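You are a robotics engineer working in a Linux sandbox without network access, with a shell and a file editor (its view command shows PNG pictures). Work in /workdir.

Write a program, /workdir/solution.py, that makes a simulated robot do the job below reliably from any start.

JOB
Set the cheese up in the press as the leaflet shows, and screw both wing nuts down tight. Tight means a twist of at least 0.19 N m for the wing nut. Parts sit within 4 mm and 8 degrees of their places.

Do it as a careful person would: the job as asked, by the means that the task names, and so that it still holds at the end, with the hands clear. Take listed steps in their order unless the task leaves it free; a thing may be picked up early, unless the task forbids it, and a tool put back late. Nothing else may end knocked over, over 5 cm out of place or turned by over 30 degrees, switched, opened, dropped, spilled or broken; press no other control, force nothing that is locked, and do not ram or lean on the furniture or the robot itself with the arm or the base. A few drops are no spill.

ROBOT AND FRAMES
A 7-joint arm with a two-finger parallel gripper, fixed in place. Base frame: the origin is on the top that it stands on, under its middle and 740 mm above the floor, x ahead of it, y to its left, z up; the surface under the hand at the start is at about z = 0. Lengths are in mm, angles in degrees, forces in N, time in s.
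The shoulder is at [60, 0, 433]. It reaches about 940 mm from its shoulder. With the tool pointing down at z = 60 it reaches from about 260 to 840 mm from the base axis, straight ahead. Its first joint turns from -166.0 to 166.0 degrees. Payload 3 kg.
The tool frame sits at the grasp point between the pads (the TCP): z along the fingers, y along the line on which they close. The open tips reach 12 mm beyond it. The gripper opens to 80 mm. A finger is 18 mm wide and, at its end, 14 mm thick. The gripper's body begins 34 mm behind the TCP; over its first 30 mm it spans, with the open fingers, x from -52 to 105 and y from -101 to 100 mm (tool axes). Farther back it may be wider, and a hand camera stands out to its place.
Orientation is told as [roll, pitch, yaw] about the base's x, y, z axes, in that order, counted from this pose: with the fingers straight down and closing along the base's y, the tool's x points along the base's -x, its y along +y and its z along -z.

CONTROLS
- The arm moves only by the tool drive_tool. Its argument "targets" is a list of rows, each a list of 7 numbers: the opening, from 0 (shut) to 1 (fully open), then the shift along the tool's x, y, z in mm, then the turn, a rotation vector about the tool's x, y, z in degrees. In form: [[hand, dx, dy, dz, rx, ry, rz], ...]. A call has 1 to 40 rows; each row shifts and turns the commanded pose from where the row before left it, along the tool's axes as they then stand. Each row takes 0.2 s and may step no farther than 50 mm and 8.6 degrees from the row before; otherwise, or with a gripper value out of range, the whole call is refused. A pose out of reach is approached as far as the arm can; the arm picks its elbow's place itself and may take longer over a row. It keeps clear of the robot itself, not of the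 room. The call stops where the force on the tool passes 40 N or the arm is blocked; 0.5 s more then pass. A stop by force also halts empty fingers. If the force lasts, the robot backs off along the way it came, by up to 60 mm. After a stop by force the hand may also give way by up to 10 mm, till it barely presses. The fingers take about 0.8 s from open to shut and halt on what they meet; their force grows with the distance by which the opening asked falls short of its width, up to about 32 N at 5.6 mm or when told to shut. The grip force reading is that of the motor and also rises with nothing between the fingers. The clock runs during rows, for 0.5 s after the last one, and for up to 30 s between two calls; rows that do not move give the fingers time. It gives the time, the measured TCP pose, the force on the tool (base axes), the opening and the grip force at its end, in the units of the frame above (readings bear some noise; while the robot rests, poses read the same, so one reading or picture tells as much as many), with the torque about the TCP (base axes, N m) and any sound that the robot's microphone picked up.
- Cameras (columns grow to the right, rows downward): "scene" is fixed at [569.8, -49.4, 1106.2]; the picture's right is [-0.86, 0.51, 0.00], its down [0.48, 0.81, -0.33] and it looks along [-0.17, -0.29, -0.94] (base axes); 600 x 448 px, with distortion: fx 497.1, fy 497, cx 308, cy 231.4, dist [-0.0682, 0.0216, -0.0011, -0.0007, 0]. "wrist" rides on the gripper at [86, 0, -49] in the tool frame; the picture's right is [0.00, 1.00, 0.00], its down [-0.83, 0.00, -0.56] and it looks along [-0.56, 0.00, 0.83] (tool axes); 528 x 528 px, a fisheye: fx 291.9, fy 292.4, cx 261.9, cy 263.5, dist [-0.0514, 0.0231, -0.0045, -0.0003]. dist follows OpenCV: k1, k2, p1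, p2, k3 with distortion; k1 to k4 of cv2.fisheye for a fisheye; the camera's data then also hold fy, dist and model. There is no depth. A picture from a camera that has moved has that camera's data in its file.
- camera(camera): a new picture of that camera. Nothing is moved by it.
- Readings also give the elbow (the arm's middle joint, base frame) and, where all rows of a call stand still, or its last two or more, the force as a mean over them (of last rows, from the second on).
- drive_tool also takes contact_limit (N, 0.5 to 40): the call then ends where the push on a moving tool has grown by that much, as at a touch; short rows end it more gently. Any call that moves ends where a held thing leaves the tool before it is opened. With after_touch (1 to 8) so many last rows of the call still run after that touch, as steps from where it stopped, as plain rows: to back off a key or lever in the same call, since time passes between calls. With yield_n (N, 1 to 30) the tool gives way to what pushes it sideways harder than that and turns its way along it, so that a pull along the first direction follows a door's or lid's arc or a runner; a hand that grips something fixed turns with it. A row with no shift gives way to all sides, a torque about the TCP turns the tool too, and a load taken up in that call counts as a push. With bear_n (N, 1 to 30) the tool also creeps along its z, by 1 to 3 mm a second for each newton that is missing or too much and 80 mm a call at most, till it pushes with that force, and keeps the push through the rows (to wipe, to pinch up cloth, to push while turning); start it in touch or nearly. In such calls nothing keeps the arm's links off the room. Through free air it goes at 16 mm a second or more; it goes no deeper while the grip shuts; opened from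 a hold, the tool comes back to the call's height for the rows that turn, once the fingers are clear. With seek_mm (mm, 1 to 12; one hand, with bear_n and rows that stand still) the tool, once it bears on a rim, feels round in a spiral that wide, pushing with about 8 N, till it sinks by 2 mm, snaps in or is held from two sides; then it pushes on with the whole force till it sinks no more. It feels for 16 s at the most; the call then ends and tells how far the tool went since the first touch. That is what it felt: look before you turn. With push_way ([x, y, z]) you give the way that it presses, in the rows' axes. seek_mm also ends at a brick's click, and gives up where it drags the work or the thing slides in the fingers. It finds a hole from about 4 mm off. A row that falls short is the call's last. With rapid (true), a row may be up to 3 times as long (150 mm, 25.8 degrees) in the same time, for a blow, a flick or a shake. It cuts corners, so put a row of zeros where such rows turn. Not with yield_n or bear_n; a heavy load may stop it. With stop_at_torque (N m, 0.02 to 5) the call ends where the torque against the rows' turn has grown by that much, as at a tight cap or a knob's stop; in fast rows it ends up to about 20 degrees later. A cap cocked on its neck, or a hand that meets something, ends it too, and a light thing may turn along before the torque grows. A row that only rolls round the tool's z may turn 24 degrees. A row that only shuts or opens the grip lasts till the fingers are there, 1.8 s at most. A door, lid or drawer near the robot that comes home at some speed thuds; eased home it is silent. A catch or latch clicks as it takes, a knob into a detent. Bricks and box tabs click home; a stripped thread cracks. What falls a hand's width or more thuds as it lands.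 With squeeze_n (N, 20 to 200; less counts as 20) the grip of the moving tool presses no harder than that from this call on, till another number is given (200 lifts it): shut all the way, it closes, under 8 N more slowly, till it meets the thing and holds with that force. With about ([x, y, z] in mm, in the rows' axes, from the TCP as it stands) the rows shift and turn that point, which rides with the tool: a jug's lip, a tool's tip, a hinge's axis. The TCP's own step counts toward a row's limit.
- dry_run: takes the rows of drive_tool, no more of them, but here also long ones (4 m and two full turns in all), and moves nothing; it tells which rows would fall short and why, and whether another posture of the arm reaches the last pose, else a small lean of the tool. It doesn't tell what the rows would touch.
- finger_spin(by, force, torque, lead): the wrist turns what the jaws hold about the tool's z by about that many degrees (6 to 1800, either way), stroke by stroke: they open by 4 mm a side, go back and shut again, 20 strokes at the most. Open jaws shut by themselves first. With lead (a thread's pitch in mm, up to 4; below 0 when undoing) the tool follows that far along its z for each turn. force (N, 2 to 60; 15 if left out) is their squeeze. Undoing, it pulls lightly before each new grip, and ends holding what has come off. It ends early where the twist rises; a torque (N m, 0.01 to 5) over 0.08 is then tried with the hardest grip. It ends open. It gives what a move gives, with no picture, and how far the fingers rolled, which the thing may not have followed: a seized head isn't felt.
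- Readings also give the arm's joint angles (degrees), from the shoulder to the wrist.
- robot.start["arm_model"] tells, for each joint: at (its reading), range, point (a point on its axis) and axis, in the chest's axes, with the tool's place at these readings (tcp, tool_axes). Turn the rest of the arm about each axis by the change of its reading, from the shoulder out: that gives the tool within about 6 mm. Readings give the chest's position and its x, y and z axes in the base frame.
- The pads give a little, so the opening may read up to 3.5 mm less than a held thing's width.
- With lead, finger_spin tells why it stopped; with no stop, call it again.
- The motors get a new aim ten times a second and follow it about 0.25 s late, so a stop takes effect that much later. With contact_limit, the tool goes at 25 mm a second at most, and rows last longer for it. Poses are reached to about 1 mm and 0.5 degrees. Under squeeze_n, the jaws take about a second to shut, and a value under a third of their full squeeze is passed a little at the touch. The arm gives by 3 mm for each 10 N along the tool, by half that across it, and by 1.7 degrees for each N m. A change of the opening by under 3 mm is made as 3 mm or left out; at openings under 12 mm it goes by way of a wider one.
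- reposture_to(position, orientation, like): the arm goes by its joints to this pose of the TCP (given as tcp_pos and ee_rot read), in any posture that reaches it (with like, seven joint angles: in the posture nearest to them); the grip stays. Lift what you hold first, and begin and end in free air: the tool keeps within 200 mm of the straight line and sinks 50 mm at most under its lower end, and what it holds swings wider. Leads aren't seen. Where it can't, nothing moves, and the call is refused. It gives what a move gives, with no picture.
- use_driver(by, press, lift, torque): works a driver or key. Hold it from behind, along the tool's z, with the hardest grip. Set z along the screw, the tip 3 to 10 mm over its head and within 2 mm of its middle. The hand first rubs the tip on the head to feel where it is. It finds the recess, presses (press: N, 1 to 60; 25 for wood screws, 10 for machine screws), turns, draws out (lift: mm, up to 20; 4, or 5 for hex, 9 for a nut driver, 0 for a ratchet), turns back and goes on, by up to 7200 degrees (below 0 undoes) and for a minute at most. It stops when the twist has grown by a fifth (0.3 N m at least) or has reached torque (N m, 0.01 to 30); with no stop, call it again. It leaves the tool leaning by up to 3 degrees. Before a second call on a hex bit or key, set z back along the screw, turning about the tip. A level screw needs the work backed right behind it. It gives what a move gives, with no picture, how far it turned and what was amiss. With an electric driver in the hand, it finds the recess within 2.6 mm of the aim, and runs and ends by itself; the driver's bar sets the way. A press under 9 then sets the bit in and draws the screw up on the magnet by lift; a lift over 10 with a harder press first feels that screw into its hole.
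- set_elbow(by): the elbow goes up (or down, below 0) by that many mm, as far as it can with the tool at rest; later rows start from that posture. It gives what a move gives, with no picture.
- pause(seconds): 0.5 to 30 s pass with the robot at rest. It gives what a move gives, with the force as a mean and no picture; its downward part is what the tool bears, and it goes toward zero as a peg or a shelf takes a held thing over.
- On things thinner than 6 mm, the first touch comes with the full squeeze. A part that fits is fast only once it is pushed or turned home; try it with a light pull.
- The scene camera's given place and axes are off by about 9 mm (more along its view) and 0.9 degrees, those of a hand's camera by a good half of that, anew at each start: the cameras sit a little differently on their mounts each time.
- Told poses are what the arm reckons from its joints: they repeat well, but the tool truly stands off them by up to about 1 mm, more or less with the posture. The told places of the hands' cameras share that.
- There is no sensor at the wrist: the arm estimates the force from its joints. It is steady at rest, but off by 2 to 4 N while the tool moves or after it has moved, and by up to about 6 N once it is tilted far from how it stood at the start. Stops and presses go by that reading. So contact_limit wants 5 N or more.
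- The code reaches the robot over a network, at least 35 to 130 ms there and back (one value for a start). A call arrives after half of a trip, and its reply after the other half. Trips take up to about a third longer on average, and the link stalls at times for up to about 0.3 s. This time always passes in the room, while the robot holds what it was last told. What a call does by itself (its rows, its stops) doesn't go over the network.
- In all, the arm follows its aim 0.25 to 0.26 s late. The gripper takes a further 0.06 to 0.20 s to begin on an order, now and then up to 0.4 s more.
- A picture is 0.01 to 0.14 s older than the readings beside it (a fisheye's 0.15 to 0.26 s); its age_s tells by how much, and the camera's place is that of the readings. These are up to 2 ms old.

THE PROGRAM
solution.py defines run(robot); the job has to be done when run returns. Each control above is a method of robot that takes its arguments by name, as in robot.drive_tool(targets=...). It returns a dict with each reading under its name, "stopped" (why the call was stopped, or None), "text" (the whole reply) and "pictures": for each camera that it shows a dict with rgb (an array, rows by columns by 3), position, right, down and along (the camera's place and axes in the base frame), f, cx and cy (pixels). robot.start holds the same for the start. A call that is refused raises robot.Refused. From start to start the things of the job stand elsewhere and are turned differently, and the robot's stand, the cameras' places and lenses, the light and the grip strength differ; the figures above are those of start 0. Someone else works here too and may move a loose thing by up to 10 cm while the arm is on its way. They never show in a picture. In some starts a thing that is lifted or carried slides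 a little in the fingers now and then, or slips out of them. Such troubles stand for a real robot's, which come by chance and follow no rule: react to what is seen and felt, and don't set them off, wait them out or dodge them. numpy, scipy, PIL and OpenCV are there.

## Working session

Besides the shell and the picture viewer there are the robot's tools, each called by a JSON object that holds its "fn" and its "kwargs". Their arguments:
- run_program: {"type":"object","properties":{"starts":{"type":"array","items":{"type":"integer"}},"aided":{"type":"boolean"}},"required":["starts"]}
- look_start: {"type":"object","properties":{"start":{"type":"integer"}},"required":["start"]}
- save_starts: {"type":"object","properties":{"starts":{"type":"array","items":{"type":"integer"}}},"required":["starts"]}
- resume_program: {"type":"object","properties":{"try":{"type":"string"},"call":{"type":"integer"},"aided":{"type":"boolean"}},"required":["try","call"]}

Start 0 reads:
t: 0.0
tcp_pos: [301.2, -395.6, 304.6]
ee_rot: [0.0, 0.0, 0.1]
contact_force: [0.0, 0.0, 0.0]
torque: [0.0, 0.0, 0.0]
finger_gap: 80.0
grip_force: 0.0
joint angles: [-58.2, -3.1, -0.5, 143.1, 0.0, 40.0, -58.7]
elbow: [94.1, -56.0, 752.9]
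chest position: [0.0, -0.1, 433.0]
chest axes: [[1.0, 0.0004, 0.0], [-0.0004, 1.0, 0.0], [0.0, 0.0, 1.0]]
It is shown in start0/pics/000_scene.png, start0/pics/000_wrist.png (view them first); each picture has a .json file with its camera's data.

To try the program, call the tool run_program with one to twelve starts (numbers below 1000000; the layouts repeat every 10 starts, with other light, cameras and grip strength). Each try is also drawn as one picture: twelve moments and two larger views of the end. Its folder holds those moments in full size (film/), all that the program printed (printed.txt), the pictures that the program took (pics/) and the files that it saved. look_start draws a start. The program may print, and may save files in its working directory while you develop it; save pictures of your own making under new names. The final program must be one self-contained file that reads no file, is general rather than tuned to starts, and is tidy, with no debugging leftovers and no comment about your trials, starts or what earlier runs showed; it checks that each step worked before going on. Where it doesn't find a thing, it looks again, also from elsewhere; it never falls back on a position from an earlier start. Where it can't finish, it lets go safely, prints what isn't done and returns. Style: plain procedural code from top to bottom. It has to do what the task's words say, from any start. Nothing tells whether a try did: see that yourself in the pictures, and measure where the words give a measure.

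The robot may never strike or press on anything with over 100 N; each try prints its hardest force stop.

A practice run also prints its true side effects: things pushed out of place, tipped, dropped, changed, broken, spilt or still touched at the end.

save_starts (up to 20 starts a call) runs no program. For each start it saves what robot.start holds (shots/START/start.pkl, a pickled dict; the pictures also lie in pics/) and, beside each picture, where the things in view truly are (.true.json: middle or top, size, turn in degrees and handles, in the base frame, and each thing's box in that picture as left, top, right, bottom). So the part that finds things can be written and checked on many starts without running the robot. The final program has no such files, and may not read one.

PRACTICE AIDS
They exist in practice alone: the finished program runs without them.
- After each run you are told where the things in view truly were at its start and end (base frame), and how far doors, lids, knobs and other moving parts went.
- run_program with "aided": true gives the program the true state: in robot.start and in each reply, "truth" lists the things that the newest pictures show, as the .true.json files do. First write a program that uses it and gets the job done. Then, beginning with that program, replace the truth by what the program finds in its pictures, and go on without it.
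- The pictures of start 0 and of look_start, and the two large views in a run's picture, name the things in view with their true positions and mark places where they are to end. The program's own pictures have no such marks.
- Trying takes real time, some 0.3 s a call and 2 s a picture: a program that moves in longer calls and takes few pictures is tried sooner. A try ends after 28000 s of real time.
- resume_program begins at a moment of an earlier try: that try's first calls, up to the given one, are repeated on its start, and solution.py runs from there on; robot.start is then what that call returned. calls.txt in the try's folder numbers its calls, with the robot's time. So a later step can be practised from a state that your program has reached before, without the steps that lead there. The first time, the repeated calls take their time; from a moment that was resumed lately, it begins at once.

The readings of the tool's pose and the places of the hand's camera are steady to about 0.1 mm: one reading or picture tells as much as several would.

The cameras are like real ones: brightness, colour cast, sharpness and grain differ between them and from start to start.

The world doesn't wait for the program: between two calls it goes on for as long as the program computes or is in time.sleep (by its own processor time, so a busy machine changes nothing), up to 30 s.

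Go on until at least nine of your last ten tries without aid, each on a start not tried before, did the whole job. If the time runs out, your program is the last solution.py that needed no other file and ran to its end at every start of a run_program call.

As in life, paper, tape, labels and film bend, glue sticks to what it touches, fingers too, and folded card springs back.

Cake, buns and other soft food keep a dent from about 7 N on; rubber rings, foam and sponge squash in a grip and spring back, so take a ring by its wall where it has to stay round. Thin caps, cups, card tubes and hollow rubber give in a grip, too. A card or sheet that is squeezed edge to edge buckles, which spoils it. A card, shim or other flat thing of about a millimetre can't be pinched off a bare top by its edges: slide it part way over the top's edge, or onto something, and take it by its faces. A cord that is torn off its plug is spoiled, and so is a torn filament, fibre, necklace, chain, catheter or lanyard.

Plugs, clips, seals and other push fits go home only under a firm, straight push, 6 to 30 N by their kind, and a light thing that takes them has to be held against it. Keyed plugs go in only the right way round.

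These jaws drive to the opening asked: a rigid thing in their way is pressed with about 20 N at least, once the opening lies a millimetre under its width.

```bash
cd /workdir; ls -laR . | head -50; cat start0/pics/*.json; nproc; free -g
```

```text
.:
total 16
drwxr-xr-x  4 agent agent 4096 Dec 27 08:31 .
drwxr-xr-x 22 root  root  4096 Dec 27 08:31 ..
drwxr-xr-x  2 agent agent 4096 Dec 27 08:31 pics
drwxr-xr-x  3 agent agent 4096 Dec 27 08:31 start0

./pics:
total 8
drwxr-xr-x 2 agent agent 4096 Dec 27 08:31 .
drwxr-xr-x 4 agent agent 4096 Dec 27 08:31 ..

./start0:
total 12
drwxr-xr-x 3 agent agent 4096 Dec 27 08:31 .
drwxr-xr-x 4 agent agent 4096 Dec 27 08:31 ..
drwxr-xr-x 2 agent agent 4096 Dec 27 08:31 pics

./start0/pics:
total 868
drwxr-xr-x 2 agent agent   4096 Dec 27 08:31 .
drwxr-xr-x 3 agent agent   4096 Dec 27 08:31 ..
-rw-r--r-- 1 agent agent    276 Jan  1  1970 000_scene.json
-rw-r--r-- 1 agent agent 449069 Jan  1  1970 000_scene.png
-rw-r--r-- 1 agent agent    270 Jan  1  1970 000_wrist.json
-rw-r--r-- 1 agent agent 421255 Jan  1  1970 000_wrist.png
{"position": [569.8, -49.4, 1106.2], "right": [-0.8604, 0.5096, 0.0], "down": [0.4807, 0.8115, -0.3322], "along": [-0.1693, -0.2858, -0.9432], "f": 497.1, "cx": 308.0, "cy": 231.4, "fy": 497.0, "dist": [-0.0682, 0.0216, -0.0011, -0.0007, 0], "model": "radial", "age_s": 0.073}{"position": [214.9, -395.6, 354.1], "right": [-0.002, 1.0, 0.0004], "down": [0.8276, 0.0014, 0.5614], "along": [0.5614, 0.0014, -0.8276], "f": 291.9, "cx": 261.9, "cy": 263.5, "fy": 292.4, "dist": [-0.0514, 0.0231, -0.0045, -0.0003], "model": "fisheye", "age_s": 0.187}2
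               total        used        free      shared  buff/cache   available
Mem:               3           0           3           0           0           3
Swap:              0           0           0
```

View /workdir/start0/pics/000_scene.png

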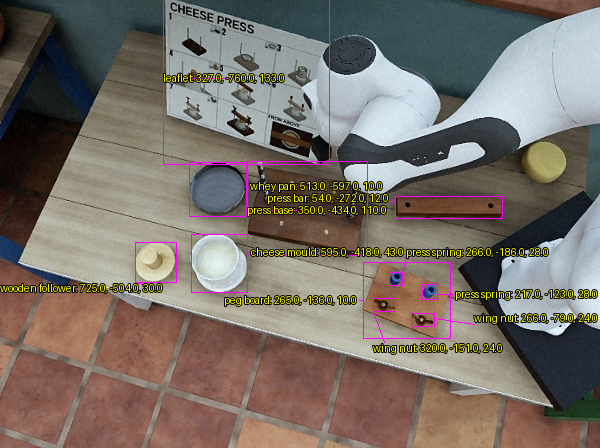

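View /workdir/start0/pics/000_wrist.png

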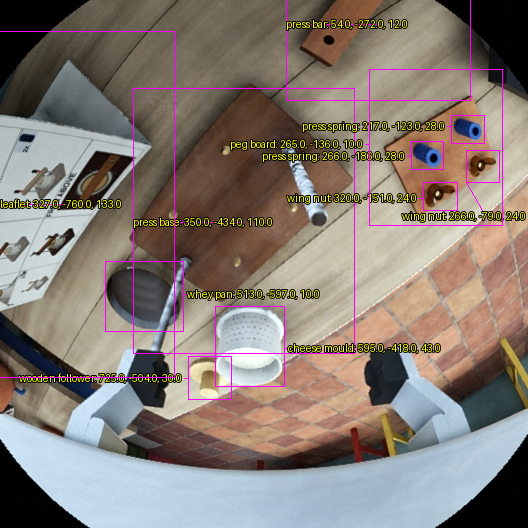

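{"fn": "save_starts", "kwargs": {"starts": [0,1,2,3,4,5,6,7,8,9,10,11,12,13,14,15,16,17,18,19]}}

```text
shots/0: start.pkl, pics/000_scene.true.json, pics/000_wrist.true.json
shots/1: start.pkl, pics/000_scene.true.json, pics/000_wrist.true.json
shots/2: start.pkl, pics/000_scene.true.json, pics/000_wrist.true.json
shots/3: start.pkl, pics/000_scene.true.json, pics/000_wrist.true.json
shots/4: start.pkl, pics/000_scene.true.json, pics/000_wrist.true.json
shots/5: start.pkl, pics/000_scene.true.json, pics/000_wrist.true.json
shots/6: start.pkl, pics/000_scene.true.json, pics/000_wrist.true.json
shots/7: start.pkl, pics/000_scene.true.json, pics/000_wrist.true.json
shots/8: start.pkl, pics/000_scene.true.json, pics/000_wrist.true.json
shots/9: start.pkl, pics/000_scene.true.json, pics/000_wrist.true.json
shots/10: start.pkl, pics/000_scene.true.json, pics/000_wrist.true.json
shots/11: start.pkl, pics/000_scene.true.json, pics/000_wrist.true.json
shots/12: start.pkl, pics/000_scene.true.json, pics/000_wrist.true.json
shots/13: start.pkl, pics/000_scene.true.json, pics/000_wrist.true.json
shots/14: start.pkl, pics/000_scene.true.json, pics/000_wrist.true.json
shots/15: start.pkl, pics/000_scene.true.json, pics/000_wrist.true.json
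shots/16: start.pkl, pics/000_scene.true.json, pics/000_wrist.true.json
shots/17: start.pkl, pics/000_scene.true.json, pics/000_wrist.true.json
shots/18: start.pkl, pics/000_scene.true.json, pics/000_wrist.true.json
shots/19: start.pkl, pics/000_scene.true.json, pics/000_wrist.true.json
```

{"fn": "look_start", "kwargs": {"start": 1}}

```text
t: 0.0
tcp_pos: [372.0, -228.6, 338.9]
ee_rot: [-0.1, -0.1, 0.1]
contact_force: [0.0, 0.0, 0.0]
torque: [0.0, 0.0, 0.0]
finger_gap: 80.0
grip_force: 0.0
joint angles: [-32.8, -20.3, -3.7, 155.1, -1.8, 45.1, -35.0]
elbow: [30.0, 13.0, 758.0]
chest position: [0.0, 0.0, 432.9]
chest axes: [[1.0, 0.0004, 0.0], [-0.0004, 1.0, 0.0], [0.0, 0.0, 1.0]]
pictures: runs/002_start1/pics/000_scene.png, runs/002_start1/pics/000_wrist.png
```

```bash
cd /workdir; ls -R shots/0; cat shots/0/pics/000_scene.true.json; echo; python3 -c "
import pickle
s=pickle.load(open('shots/0/start.pkl','rb'))
for k,v in s.items():
    if k=='pictures':
        for c,p in v.items():
            print(c,{a:(b if a!='rgb' else b.shape) for a,b in p.items()})
    else: print(k,':',v)
"; python3 -c "import cv2,scipy,numpy,sys;print(cv2.__version__,scipy.__version__,numpy.__version__,sys.version)"; pip list 2>/dev/null
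```

```text
shots/0:
pics
start.pkl

shots/0/pics:
000_scene.json
000_scene.png
000_scene.true.json
000_wrist.json
000_wrist.png
000_wrist.true.json
{"time_s": 0.0, "things": [{"name": "press base", "centre": [350.0, -434.0, 110.0], "size": [260.0, 170.0, 220.0], "yaw": 138.0, "tilt": 0, "foot_top_z": [0.0, 220.0], "box": [247, 161, 367, 255]}, {"name": "whey pan", "centre": [513.0, -597.0, 10.0], "size": [136.0, 136.0, 20.0], "yaw": 135.0, "tilt": 0, "foot_top_z": [0.0, 20.0], "box": [189, 162, 246, 216]}, {"name": "cheese mould", "centre": [595.0, -418.0, 43.0], "size": [120.0, 120.0, 85.0], "yaw": 157.0, "tilt": 0, "foot_top_z": [0.0, 85.0], "box": [191, 234, 247, 292]}, {"name": "wooden follower", "centre": [725.0, -504.0, 30.0], "size": [94.0, 94.0, 60.0], "yaw": 139.0, "tilt": 0, "foot_top_z": [0.0, 60.0], "box": [135, 242, 176, 282]}, {"name": "press bar", "centre": [54.0, -272.0, 12.0], "size": [250.0, 42.0, 24.0], "yaw": 149.0, "tilt": 0, "foot_top_z": [0.0, 24.0], "box": [395, 196, 502, 218]}, {"name": "press spring", "centre": [266.0, -186.0, 28.0], "size": [24.0, 23.0, 36.0], "yaw": 127.0, "tilt": 0, "foot_top_z": [10.0, 46.0], "box": [389, 272, 402, 285]}, {"name": "press spring", "centre": [217.0, -123.0, 28.0], "size": [24.0, 23.0, 36.0], "yaw": 127.0, "tilt": 0, "foot_top_z": [10.0, 46.0], "box": [422, 284, 437, 299]}, {"name": "wing nut", "centre": [320.0, -151.0, 24.0], "size": [52.0, 21.0, 27.0], "yaw": 127.0, "tilt": 0, "foot_top_z": [10.0, 37.0], "box": [373, 298, 395, 311]}, {"name": "wing nut", "centre": [266.0, -79.0, 24.0], "size": [52.0, 21.0, 27.0], "yaw": 127.0, "tilt": 0, "foot_top_z": [10.0, 37.0], "box": [411, 313, 434, 326]}, {"name": "peg board", "centre": [265.0, -136.0, 10.0], "size": [170.0, 120.0, 20.0], "yaw": 127.0, "tilt": 0, "foot_top_z":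 [0.0, 20.0], "box": [363, 262, 450, 338]}, {"name": "leaflet", "centre": [327.0, -760.0, 133.0], "size": [420.0, 193.0, 265.0], "yaw": 129.0, "tilt": 0, "foot_top_z": [0.0, 265.0], "box": [163, -4, 329, 164]}]}
stopped : None
text : t: 0.0
tcp_pos: [301.2, -395.6, 304.6]
ee_rot: [0.0, 0.0, 0.1]
contact_force: [0.0, 0.0, 0.0]
torque: [0.0, 0.0, 0.0]
finger_gap: 80.0
grip_force: 0.0
joint angles: [-58.2, -3.1, -0.5, 143.1, 0.0, 40.0, -58.7]
elbow: [94.1, -56.0, 752.9]
chest position: [0.0, -0.1, 433.0]
chest axes: [[1.0, 0.0004, 0.0], [-0.0004, 1.0, 0.0], [0.0, 0.0, 1.0]]
t : 0.0
tcp_pos : [301.2, -395.6, 304.6]
ee_rot : [0.0, 0.0, 0.1]
contact_force : [0.0, 0.0, 0.0]
torque : [0.0, 0.0, 0.0]
finger_gap : 80.0
grip_force : 0.0
joint angles : [-58.2, -3.1, -0.5, 143.1, 0.0, 40.0, -58.7]
elbow : [94.1, -56.0, 752.9]
chest position : [0.0, -0.1, 433.0]
chest axes : [[1.0, 0.0004, 0.0], [-0.0004, 1.0, 0.0], [0.0, 0.0, 1.0]]
scene {'position': array([ 569.8,  -49.4, 1106.2]), 'right': array([-0.8604,  0.5096,  0.    ]), 'down': array([ 0.4807,  0.8115, -0.3322]), 'along': array([-0.1693, -0.2858, -0.9432]), 'f': 497.1, 'cx': 308.0, 'cy': 231.4, 'fy': 497.0, 'dist': array([-0.0682,  0.0216, -0.0011, -0.0007,  0.    ]), 'model': 'radial', 'age_s': 0.073, 'rgb': (448, 600, 3)}
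wrist {'position': array([ 214.9, -395.6,  354.1]), 'right': array([-2.e-03,  1.e+00,  4.e-04]), 'down': array([0.8276, 0.0014, 0.5614]), 'along': array([ 0.5614,  0.0014, -0.8276]), 'f': 291.9, 'cx': 261.9, 'cy': 263.5, 'fy': 292.4, 'dist': array([-0.0514,  0.0231, -0.0045, -0.0003]), 'model': 'fisheye', 'age_s': 0.187, 'rgb': (528, 528, 3)}
arm_model : {'at': [-58.16, -3.05, -0.5, 143.09, -0.04, 39.97, -58.67], 'range': [[-164.0, 164.0], [-99.0, 99.0], [-164.0, 164.0], [6.0, 174.0], [-164.0, 164.0], [-33.0, 179.0], [-209.0, 119.0]], 'point': [[60.0, 0.0, 0.0], [60.0, 0.0, 0.0], [51.1, 14.3, 315.6], [94.0, -56.1, 320.0], [255.2, -320.7, 78.6], [255.2, -320.7, 78.6], [301.0, -395.8, -28.4]], 'axis': [[0.0, 0.0, 1.0], [0.8495, 0.5276, 0.0], [-0.0281, 0.0452, 0.9986], [0.8541, 0.5201, 0.0005], [0.3343, -0.5484, -0.7665], [0.8538, 0.5206, 0.0], [-0.0001, 0.0001, -1.0]], 'slides': [False, False, False, False, False, False, False], 'tcp': [301.0, -395.8, -128.4], 'tool_axes': [[-1.0, -0.0007, 0.0001], [-0.0007, 1.0, 0.0001], [-0.0001, 0.0001, -1.0]]}
4.12.0 1.16.1 2.3.5 3.13.15 (main, Aug  5 2026, 12:25:43) [GCC 15.3.0]
```

```bash
cd /workdir; python3 -c "
import pickle,numpy as np,cv2
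ims=[];w=[]
for i in range(10):
    s=pickle.load(open(f'shots/{i}/start.pkl','rb'))
    ims.append(s['pictures']['scene']['rgb']);w.append(s['pictures']['wrist']['rgb'])
    print(i,s['tcp_pos'],s['ee_rot'],s['pictures']['scene']['position'],s['pictures']['scene']['along'],s['pictures']['scene']['rgb'].shape)
import os
os.makedirs('v',exist_ok=True)
a=np.vstack([np.hstack(ims[0:3]),np.hstack(ims[3:6])]);cv2.imwrite('v/a.png',a[...,::-1])
a=np.vstack([np.hstack(ims[6:8]),np.hstack(ims[8:10])]);cv2.imwrite('v/b.png',a[...,::-1])
a=np.vstack([np.hstack(w[0:3]),np.hstack(w[3:6]),np.hstack(w[6:9])]);cv2.imwrite('v/c.png',a[...,::-1])
"
```

```text
0 [301.2, -395.6, 304.6] [0.0, 0.0, 0.1] [ 569.8  -49.4 1106.2] [-0.1693 -0.2858 -0.9432] (448, 600, 3)
1 [372.0, -228.6, 338.9] [-0.1, -0.1, 0.1] [ 735.5  -85.8 1070.1] [-0.2566 -0.229  -0.939 ] (448, 600, 3)
2 [446.7, -332.5, 329.7] [0.0, 0.0, 0.0] [1212.   393.9  909.1] [-0.5182 -0.4111 -0.75  ] (448, 600, 3)
3 [444.9, -193.3, 356.5] [0.1, 0.0, 0.1] [ 897.3  -58.2 1441.6] [-0.2518 -0.1533 -0.9556] (448, 600, 3)
4 [169.6, -396.9, 320.1] [0.0, 0.0, 0.0] [ 865.5 -386.7 1115.8] [-0.3608 -0.0518 -0.9312] (448, 600, 3)
5 [340.7, -390.4, 351.7] [0.0, 0.0, 0.0] [ 574.6  174.7 1139.8] [ 0.0159 -0.1739 -0.9846] (448, 600, 3)
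6 [485.1, -1.8, 341.7] [0.0, 0.0, 0.0] [ 421.1  513.3 1382.9] [ 0.0631 -0.3861 -0.9203] (448, 600, 3)
7 [322.3, 263.8, 355.2] [0.1, 0.0, 0.0] [ 529.3  244.7 1145.7] [ 0.0248 -0.1699 -0.9851] (448, 600, 3)
8 [513.2, 224.1, 345.8] [0.0, 0.0, 0.0] [1300.   904.8 1063.2] [-0.4912 -0.5714 -0.6574] (448, 600, 3)
9 [423.0, -208.7, 317.3] [0.0, 0.0, 0.0] [ 477.2  433.4 1113.4] [ 0.0442 -0.3464 -0.937 ] (448, 600, 3)
```

View /workdir/v/a.png

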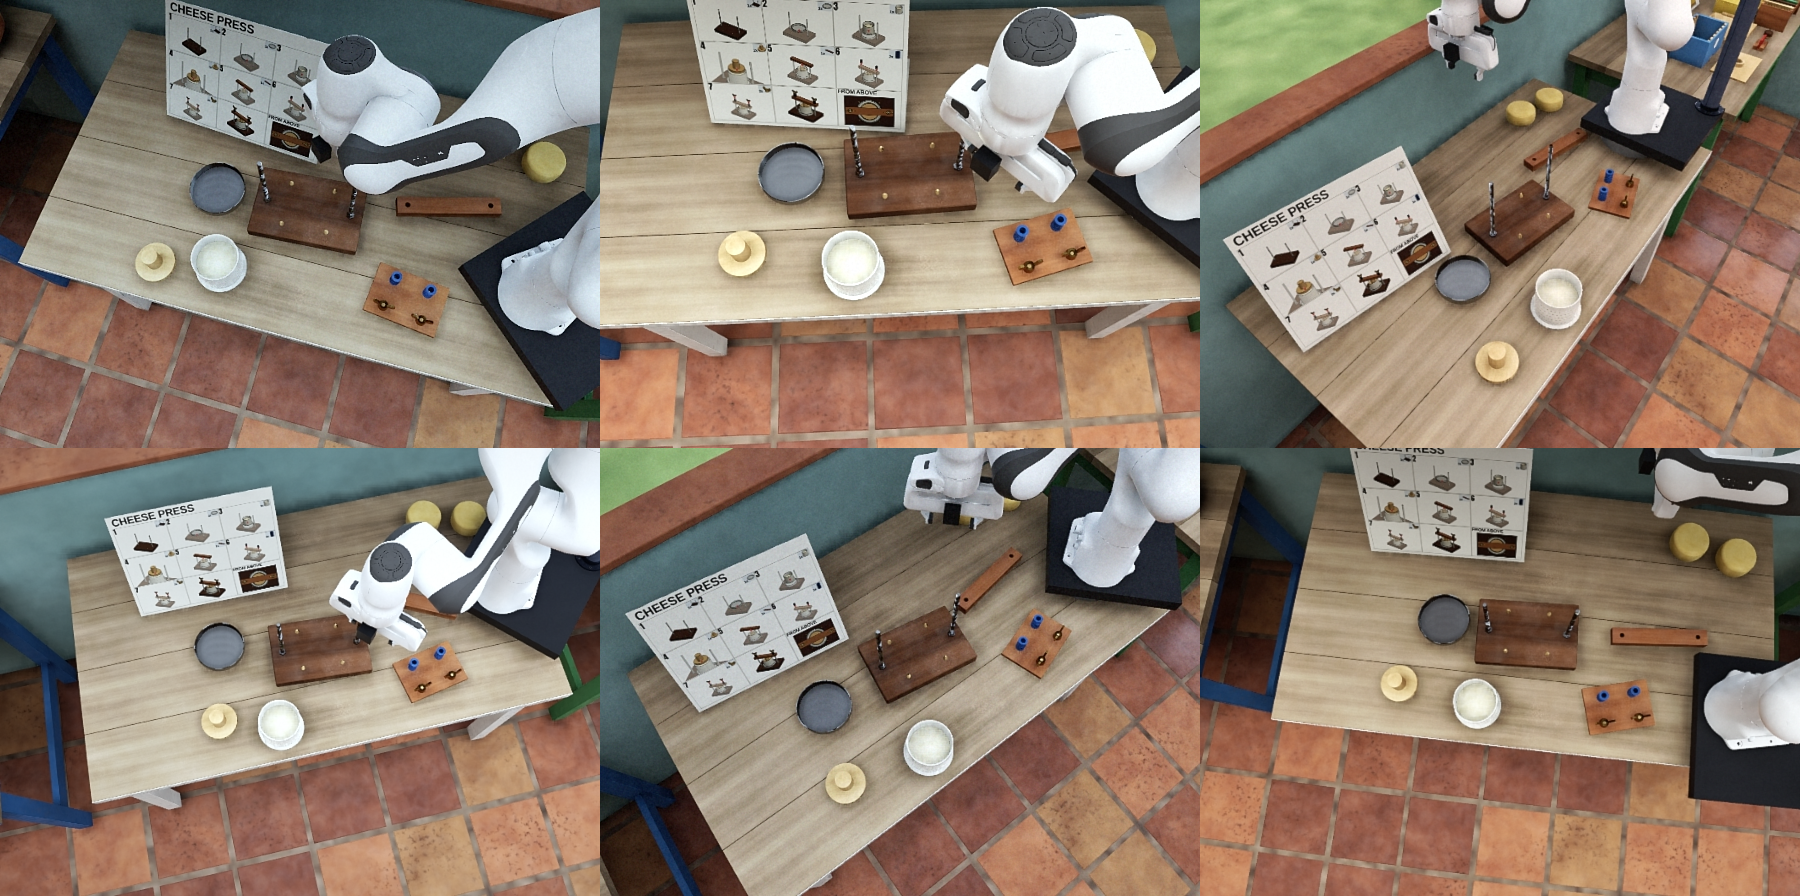

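View /workdir/v/b.png

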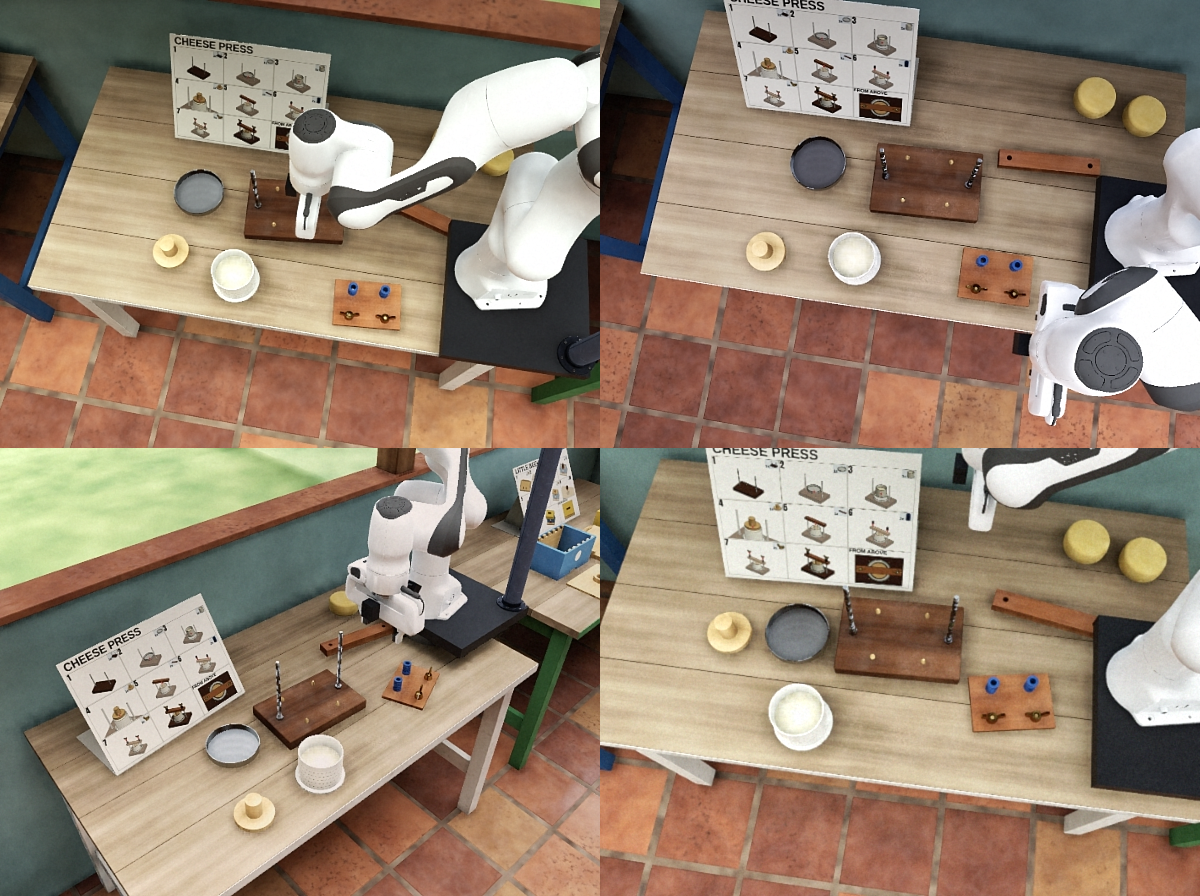

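View /workdir/v/c.png

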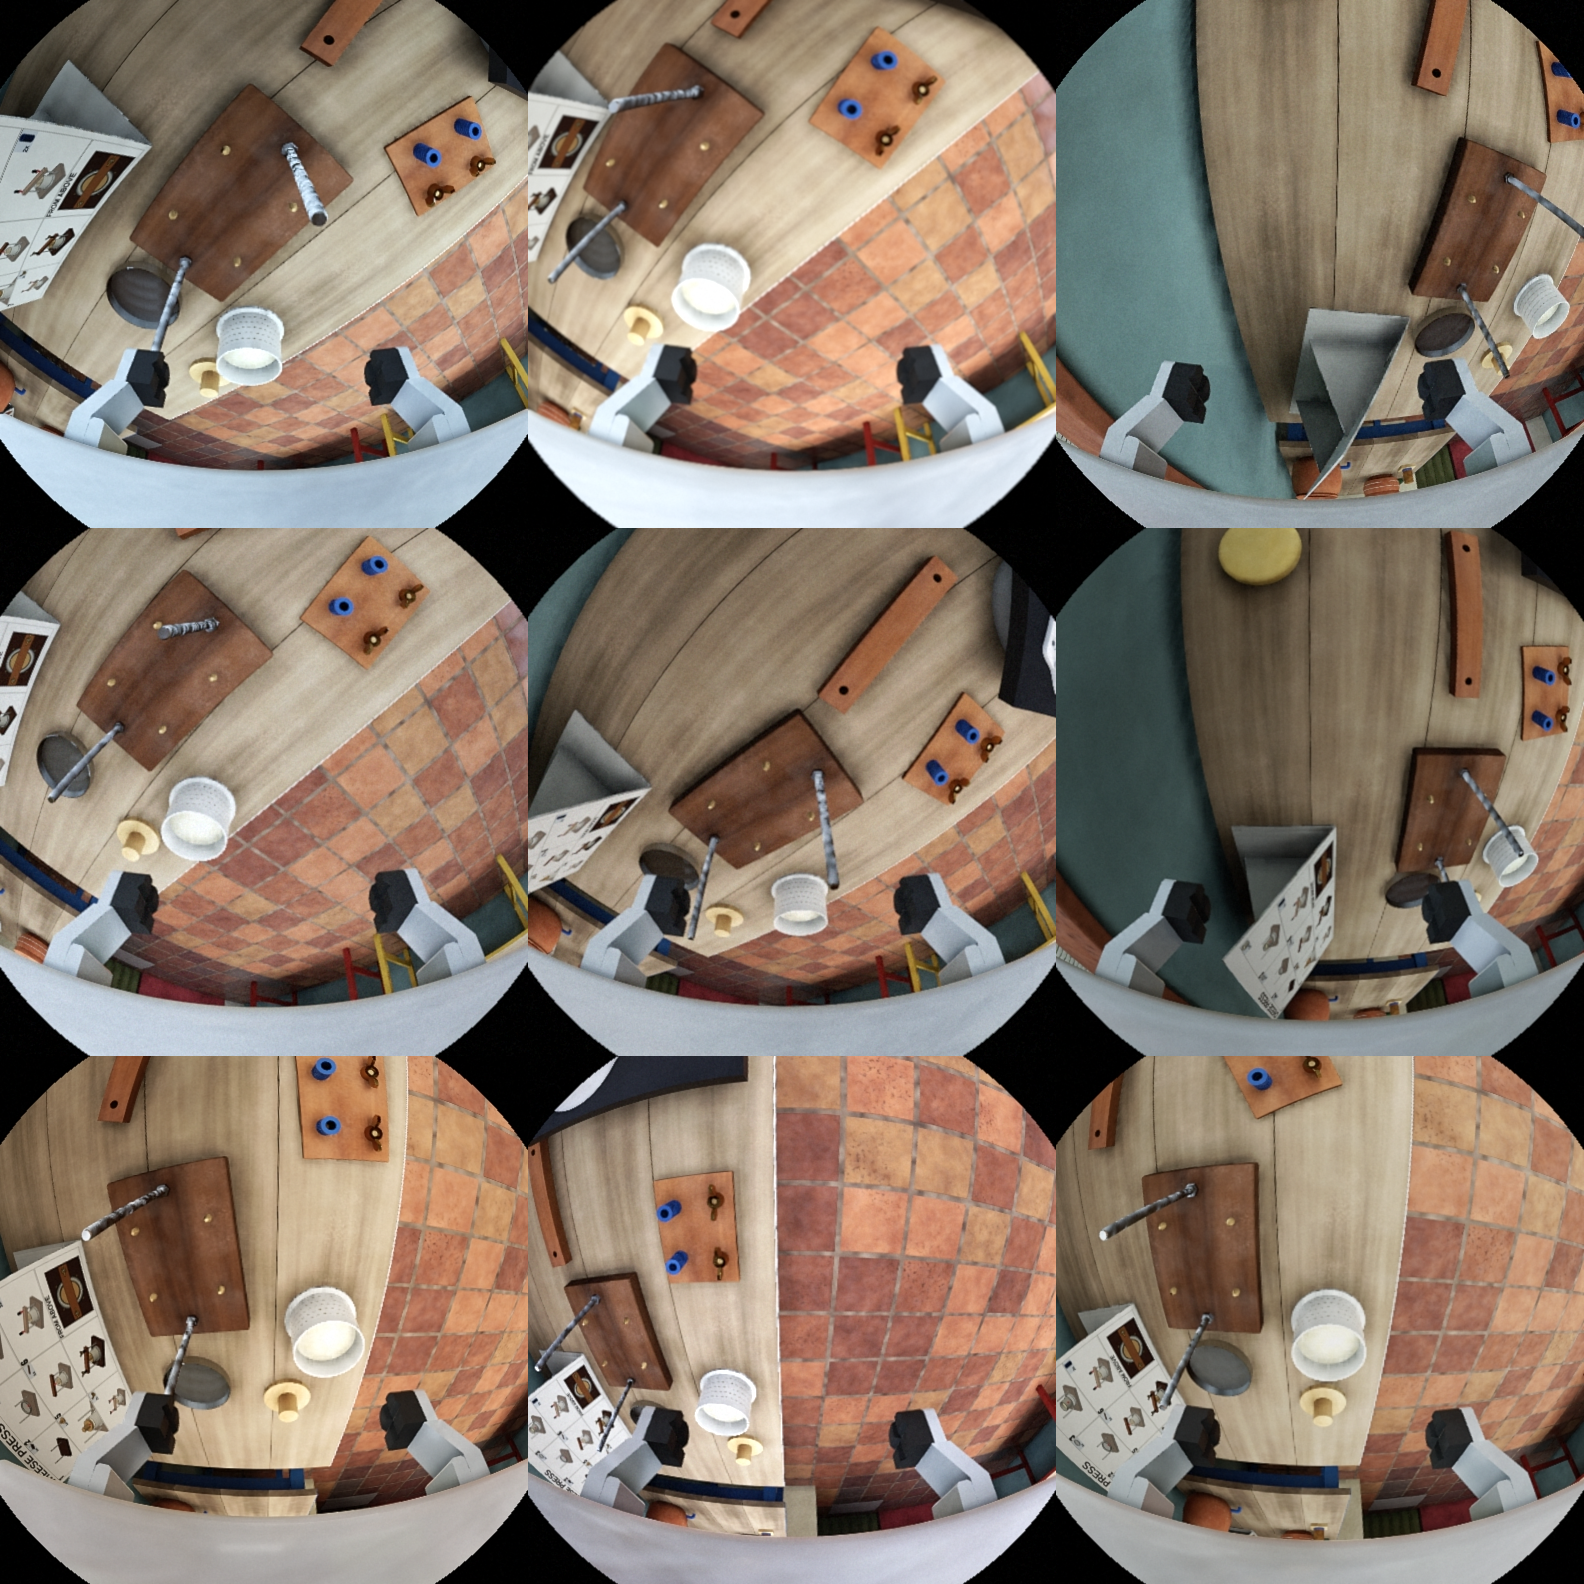

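```bash
cd /workdir; python3 -c "
import json,numpy as np
for i in range(20):
    t=json.load(open(f'shots/{i}/pics/000_scene.true.json'))['things']
    print('--',i)
    for o in t:
        if i<10 or o['name'] in('press base','press bar'):
            c=o['centre'];print('  %-16s'%o['name'],c,o['size'],o['yaw'],'r=%.0f a=%.0f'%(np.hypot(c[0],c[1]),np.degrees(np.arctan2(c[1],c[0]))),{k:v for k,v in o.items() if k not in('name','centre','size','yaw','box','tilt','foot_top_z')})
"
python3 -c "
import cv2
a=cv2.imread('/workdir/shots/9/pics/000_scene.png')[0:150,100:330]
b=cv2.imread('/workdir/shots/1/pics/000_scene.png')[0:150,90:320]
import numpy as np
cv2.imwrite('/workdir/v/a.png',cv2.resize(np.vstack([a,b]),None,fx=5,fy=5,interpolation=cv2.INTER_CUBIC))"
```

```text
-- 0
  press base       [350.0, -434.0, 110.0] [260.0, 170.0, 220.0] 138.0 r=558 a=-51 {}
  whey pan         [513.0, -597.0, 10.0] [136.0, 136.0, 20.0] 135.0 r=787 a=-49 {}
  cheese mould     [595.0, -418.0, 43.0] [120.0, 120.0, 85.0] 157.0 r=727 a=-35 {}
  wooden follower  [725.0, -504.0, 30.0] [94.0, 94.0, 60.0] 139.0 r=883 a=-35 {}
  press bar        [54.0, -272.0, 12.0] [250.0, 42.0, 24.0] 149.0 r=277 a=-79 {}
  press spring     [266.0, -186.0, 28.0] [24.0, 23.0, 36.0] 127.0 r=325 a=-35 {}
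  press spring     [217.0, -123.0, 28.0] [24.0, 23.0, 36.0] 127.0 r=249 a=-30 {}
  wing nut         [320.0, -151.0, 24.0] [52.0, 21.0, 27.0] 127.0 r=354 a=-25 {}
  wing nut         [266.0, -79.0, 24.0] [52.0, 21.0, 27.0] 127.0 r=277 a=-17 {}
  peg board        [265.0, -136.0, 10.0] [170.0, 120.0, 20.0] 127.0 r=298 a=-27 {}
  leaflet          [327.0, -760.0, 133.0] [420.0, 193.0, 265.0] 129.0 r=827 a=-67 {}
-- 1
  press base       [353.0, -415.0, 110.0] [260.0, 170.0, 220.0] 137.0 r=545 a=-50 {}
  whey pan         [513.0, -597.0, 10.0] [136.0, 136.0, 20.0] 135.0 r=787 a=-49 {}
  cheese mould     [574.0, -359.0, 43.0] [120.0, 120.0, 85.0] 140.0 r=677 a=-32 {}
  wooden follower  [700.0, -544.0, 30.0] [94.0, 94.0, 60.0] 156.0 r=887 a=-38 {}
  press bar        [95.0, -241.0, 12.0] [250.0, 42.0, 24.0] 144.0 r=259 a=-68 {}
  press spring     [304.0, -162.0, 28.0] [24.0, 23.0, 36.0] 149.0 r=344 a=-28 {}
  press spring     [235.0, -121.0, 28.0] [24.0, 23.0, 36.0] 149.0 r=264 a=-27 {}
  wing nut         [342.0, -109.0, 24.0] [52.0, 21.0, 27.0] 149.0 r=359 a=-18 {}
  wing nut         [264.0, -63.0, 24.0] [52.0, 21.0, 27.0] 149.0 r=271 a=-13 {}
  peg board        [285.0, -116.0, 10.0] [170.0, 120.0, 20.0] 149.0 r=308 a=-22 {}
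-- 2
  press base       [547.0, -70.0, 110.0] [260.0, 170.0, 220.0] 170.0 r=551 a=-7 {}
  whey pan         [787.0, -68.0, 10.0] [136.0, 136.0, 20.0] 180.0 r=790 a=-5 {}
  cheese mould     [709.0, 156.0, 43.0] [120.0, 120.0, 85.0] 174.0 r=726 a=12 {}
  wooden follower  [905.0, 133.0, 30.0] [94.0, 94.0, 60.0] -159.0 r=915 a=8 {}
  press bar        [224.0, -162.0, 12.0] [250.0, 42.0, 24.0] 169.0 r=276 a=-36 {}
  press spring     [330.0, 64.0, 28.0] [24.0, 23.0, 36.0] -163.0 r=336 a=11 {}
  press spring     [253.0, 41.0, 28.0] [24.0, 23.0, 36.0] -163.0 r=256 a=9 {}
  wing nut         [316.0, 128.0, 24.0] [52.0, 21.0, 27.0] -163.0 r=341 a=22 {}
  wing nut         [229.0, 102.0, 24.0] [52.0, 21.0, 27.0] -163.0 r=251 a=24 {}
  small farm cheese [150.0, -360.0, 22.0] [102.0, 102.0, 44.0] 180.0 r=390 a=-67 {}
-- 3
  press base       [431.0, -332.0, 110.0] [260.0, 170.0, 220.0] 131.0 r=544 a=-38 {}
  whey pan         [568.0, -568.0, 10.0] [136.0, 136.0, 20.0] 154.0 r=803 a=-45 {}
  cheese mould     [666.0, -304.0, 43.0] [120.0, 120.0, 85.0] 132.0 r=732 a=-25 {}
  wooden follower  [739.0, -449.0, 30.0] [94.0, 94.0, 60.0] 139.0 r=865 a=-31 {}
  press bar        [172.0, -186.0, 12.0] [250.0, 42.0, 24.0] 108.0 r=253 a=-47 {}
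  press spring     [340.0, -95.0, 28.0] [24.0, 23.0, 36.0] 146.0 r=353 a=-16 {}
  press spring     [274.0, -50.0, 28.0] [24.0, 23.0, 36.0] 146.0 r=279 a=-10 {}
  wing nut         [380.0, -44.0, 24.0] [52.0, 21.0, 27.0] 146.0 r=383 a=-7 {}
  wing nut         [306.0, 7.0, 24.0] [52.0, 21.0, 27.0] 146.0 r=306 a=1 {}
  peg board        [324.0, -47.0, 10.0] [170.0, 120.0, 20.0] 146.0 r=327 a=-8 {}
-- 4
  press base       [347.0, -440.0, 110.0] [260.0, 170.0, 220.0] 126.0 r=560 a=-52 {}
  whey pan         [524.0, -646.0, 10.0] [136.0, 136.0, 20.0] 122.0 r=832 a=-51 {}
  cheese mould     [594.0, -377.0, 43.0] [120.0, 120.0, 85.0] 127.0 r=704 a=-32 {}
  wooden follower  [700.0, -557.0, 30.0] [94.0, 94.0, 60.0] 119.0 r=895 a=-39 {}
  press bar        [90.0, -274.0, 12.0] [250.0, 42.0, 24.0] 145.0 r=288 a=-72 {}
  press spring     [285.0, -176.0, 28.0] [24.0, 23.0, 36.0] 153.0 r=335 a=-32 {}
  press spring     [214.0, -139.0, 28.0] [24.0, 23.0, 36.0] 153.0 r=255 a=-33 {}
  wing nut         [319.0, -120.0, 24.0] [52.0, 21.0, 27.0] 153.0 r=341 a=-21 {}
  wing nut         [239.0, -79.0, 24.0] [52.0, 21.0, 27.0] 153.0 r=252 a=-18 {}
  peg board        [263.0, -131.0, 10.0] [170.0, 120.0, 20.0] 153.0 r=294 a=-26 {}
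  small farm cheese [-148.0, -361.0, 22.0] [102.0, 102.0, 44.0] 135.0 r=390 a=-112 {}
-- 5
  press base       [563.0, -152.0, 110.0] [260.0, 170.0, 220.0] -178.0 r=583 a=-15 {}
  whey pan         [784.0, -169.0, 10.0] [136.0, 136.0, 20.0] 177.0 r=802 a=-12 {}
  cheese mould     [670.0, 44.0, 43.0] [120.0, 120.0, 85.0] -177.0 r=671 a=4 {}
  wooden follower  [876.0, 12.0, 30.0] [94.0, 94.0, 60.0] 170.0 r=876 a=1 {}
  press bar        [219.0, -184.0, 12.0] [250.0, 42.0, 24.0] -175.0 r=286 a=-40 {}
  press spring     [359.0, -9.0, 28.0] [24.0, 23.0, 36.0] -165.0 r=359 a=-1 {}
  press spring     [282.0, -30.0, 28.0] [24.0, 23.0, 36.0] -165.0 r=284 a=-6 {}
  wing nut         [347.0, 55.0, 24.0] [52.0, 21.0, 27.0] -165.0 r=351 a=9 {}
  wing nut         [260.0, 32.0, 24.0] [52.0, 21.0, 27.0] -165.0 r=262 a=7 {}
  small farm cheese [150.0, -460.0, 22.0] [102.0, 102.0, 44.0] 180.0 r=484 a=-72 {}
-- 6
  press base       [547.0, -128.0, 110.0] [260.0, 170.0, 220.0] -174.0 r=562 a=-13 {}
  whey pan         [817.0, -141.0, 10.0] [136.0, 136.0, 20.0] -145.0 r=829 a=-10 {}
  cheese mould     [665.0, 85.0, 43.0] [120.0, 120.0, 85.0] -151.0 r=670 a=7 {}
  wooden follower  [850.0, 38.0, 30.0] [94.0, 94.0, 60.0] 161.0 r=851 a=3 {}
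  press bar        [216.0, -175.0, 12.0] [250.0, 42.0, 24.0] 162.0 r=278 a=-39 {}
  press spring     [366.0, 69.0, 28.0] [24.0, 23.0, 36.0] -176.0 r=372 a=11 {}
  press spring     [287.0, 63.0, 28.0] [24.0, 23.0, 36.0] -176.0 r=294 a=12 {}
  wing nut         [367.0, 134.0, 24.0] [52.0, 21.0, 27.0] -176.0 r=391 a=20 {}
  wing nut         [277.0, 127.0, 24.0] [52.0, 21.0, 27.0] -176.0 r=305 a=25 {}
  peg board        [324.0, 96.0, 10.0] [170.0, 120.0, 20.0] -176.0 r=338 a=17 {}
-- 7
  press base       [541.0, -78.0, 110.0] [260.0, 170.0, 220.0] -178.0 r=547 a=-8 {}
  whey pan         [813.0, -90.0, 10.0] [136.0, 136.0, 20.0] 159.0 r=818 a=-6 {}
  cheese mould     [683.0, 132.0, 43.0] [120.0, 120.0, 85.0] -170.0 r=696 a=11 {}
  wooden follower  [899.0, 144.0, 30.0] [94.0, 94.0, 60.0] 180.0 r=910 a=9 {}
  press bar        [249.0, -173.0, 12.0] [250.0, 42.0, 24.0] -177.0 r=303 a=-35 {}
  press spring     [387.0, 94.0, 28.0] [24.0, 23.0, 36.0] -180.0 r=398 a=14 {}
  press spring     [307.0, 94.0, 28.0] [24.0, 23.0, 36.0] -180.0 r=321 a=17 {}
  wing nut         [392.0, 159.0, 24.0] [52.0, 21.0, 27.0] -180.0 r=423 a=22 {}
  wing nut         [302.0, 159.0, 24.0] [52.0, 21.0, 27.0] -180.0 r=341 a=28 {}
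  peg board        [347.0, 124.0, 10.0] [170.0, 120.0, 20.0] -180.0 r=368 a=20 {}
-- 8
  press base       [568.0, 49.0, 110.0] [260.0, 170.0, 220.0] 178.0 r=570 a=5 {}
  whey pan         [805.0, 27.0, 10.0] [136.0, 136.0, 20.0] -172.0 r=805 a=2 {}
  cheese mould     [695.0, 235.0, 43.0] [120.0, 120.0, 85.0] 159.0 r=734 a=19 {}
  wooden follower  [888.0, 230.0, 30.0] [94.0, 94.0, 60.0] -168.0 r=917 a=15 {}
  press bar        [246.0, -97.0, 12.0] [250.0, 42.0, 24.0] 170.0 r=264 a=-22 {}
  press spring     [328.0, 147.0, 28.0] [24.0, 23.0, 36.0] -157.0 r=359 a=24 {}
  press spring     [255.0, 116.0, 28.0] [24.0, 23.0, 36.0] -157.0 r=280 a=24 {}
  wing nut         [307.0, 209.0, 24.0] [52.0, 21.0, 27.0] -157.0 r=371 a=34 {}
  wing nut         [224.0, 173.0, 24.0] [52.0, 21.0, 27.0] -157.0 r=283 a=38 {}
  peg board        [280.0, 159.0, 10.0] [170.0, 120.0, 20.0] -157.0 r=322 a=30 {}
-- 9
  press base       [541.0, -59.0, 110.0] [260.0, 170.0, 220.0] -178.0 r=544 a=-6 {}
  whey pan         [761.0, -46.0, 10.0] [136.0, 136.0, 20.0] 177.0 r=762 a=-3 {}
  cheese mould     [714.0, 143.0, 43.0] [120.0, 120.0, 85.0] 172.0 r=728 a=11 {}
  wooden follower  [908.0, -30.0, 30.0] [94.0, 94.0, 60.0] 170.0 r=908 a=-2 {}
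  press bar        [228.0, -166.0, 12.0] [250.0, 42.0, 24.0] 170.0 r=282 a=-36 {}
  press spring     [341.0, 23.0, 28.0] [24.0, 23.0, 36.0] -170.0 r=342 a=4 {}
  press spring     [262.0, 9.0, 28.0] [24.0, 23.0, 36.0] -170.0 r=262 a=2 {}
  wing nut         [335.0, 88.0, 24.0] [52.0, 21.0, 27.0] -170.0 r=346 a=15 {}
  wing nut         [246.0, 72.0, 24.0] [52.0, 21.0, 27.0] -170.0 r=256 a=16 {}
  leaflet          [745.0, -271.0, 133.0] [420.0, 193.0, 265.0] -177.0 r=793 a=-20 {}
  peg board        [296.0, 46.0, 10.0] [170.0, 120.0, 20.0] -170.0 r=300 a=9 {}
  small farm cheese [150.0, -360.0, 22.0] [102.0, 102.0, 44.0] 180.0 r=390 a=-67 {}
-- 10
  press base       [350.0, -434.0, 110.0] [260.0, 170.0, 220.0] 138.0 r=558 a=-51 {}
  press bar        [54.0, -272.0, 12.0] [250.0, 42.0, 24.0] 149.0 r=277 a=-79 {}
-- 11
  press base       [353.0, -415.0, 110.0] [260.0, 170.0, 220.0] 137.0 r=545 a=-50 {}
  press bar        [95.0, -241.0, 12.0] [250.0, 42.0, 24.0] 144.0 r=259 a=-68 {}
-- 12
  press base       [547.0, -70.0, 110.0] [260.0, 170.0, 220.0] 170.0 r=551 a=-7 {}
  press bar        [224.0, -162.0, 12.0] [250.0, 42.0, 24.0] 169.0 r=276 a=-36 {}
-- 13
  press base       [431.0, -332.0, 110.0] [260.0, 170.0, 220.0] 131.0 r=544 a=-38 {}
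  press bar        [172.0, -186.0, 12.0] [250.0, 42.0, 24.0] 108.0 r=253 a=-47 {}
-- 14
  press base       [347.0, -440.0, 110.0] [260.0, 170.0, 220.0] 126.0 r=560 a=-52 {}
  press bar        [90.0, -274.0, 12.0] [250.0, 42.0, 24.0] 145.0 r=288 a=-72 {}
-- 15
  press base       [563.0, -152.0, 110.0] [260.0, 170.0, 220.0] -178.0 r=583 a=-15 {}
  press bar        [219.0, -184.0, 12.0] [250.0, 42.0, 24.0] -175.0 r=286 a=-40 {}
-- 16
  press base       [547.0, -128.0, 110.0] [260.0, 170.0, 220.0] -174.0 r=562 a=-13 {}
  press bar        [216.0, -175.0, 12.0] [250.0, 42.0, 24.0] 162.0 r=278 a=-39 {}
-- 17
  press base       [541.0, -78.0, 110.0] [260.0, 170.0, 220.0] -178.0 r=547 a=-8 {}
  press bar        [249.0, -173.0, 12.0] [250.0, 42.0, 24.0] -177.0 r=303 a=-35 {}
-- 18
  press base       [568.0, 49.0, 110.0] [260.0, 170.0, 220.0] 178.0 r=570 a=5 {}
  press bar        [246.0, -97.0, 12.0] [250.0, 42.0, 24.0] 170.0 r=264 a=-22 {}
-- 19
  press base       [541.0, -59.0, 110.0] [260.0, 170.0, 220.0] -178.0 r=544 a=-6 {}
  press bar        [228.0, -166.0, 12.0] [250.0, 42.0, 24.0] 170.0 r=282 a=-36 {}
```

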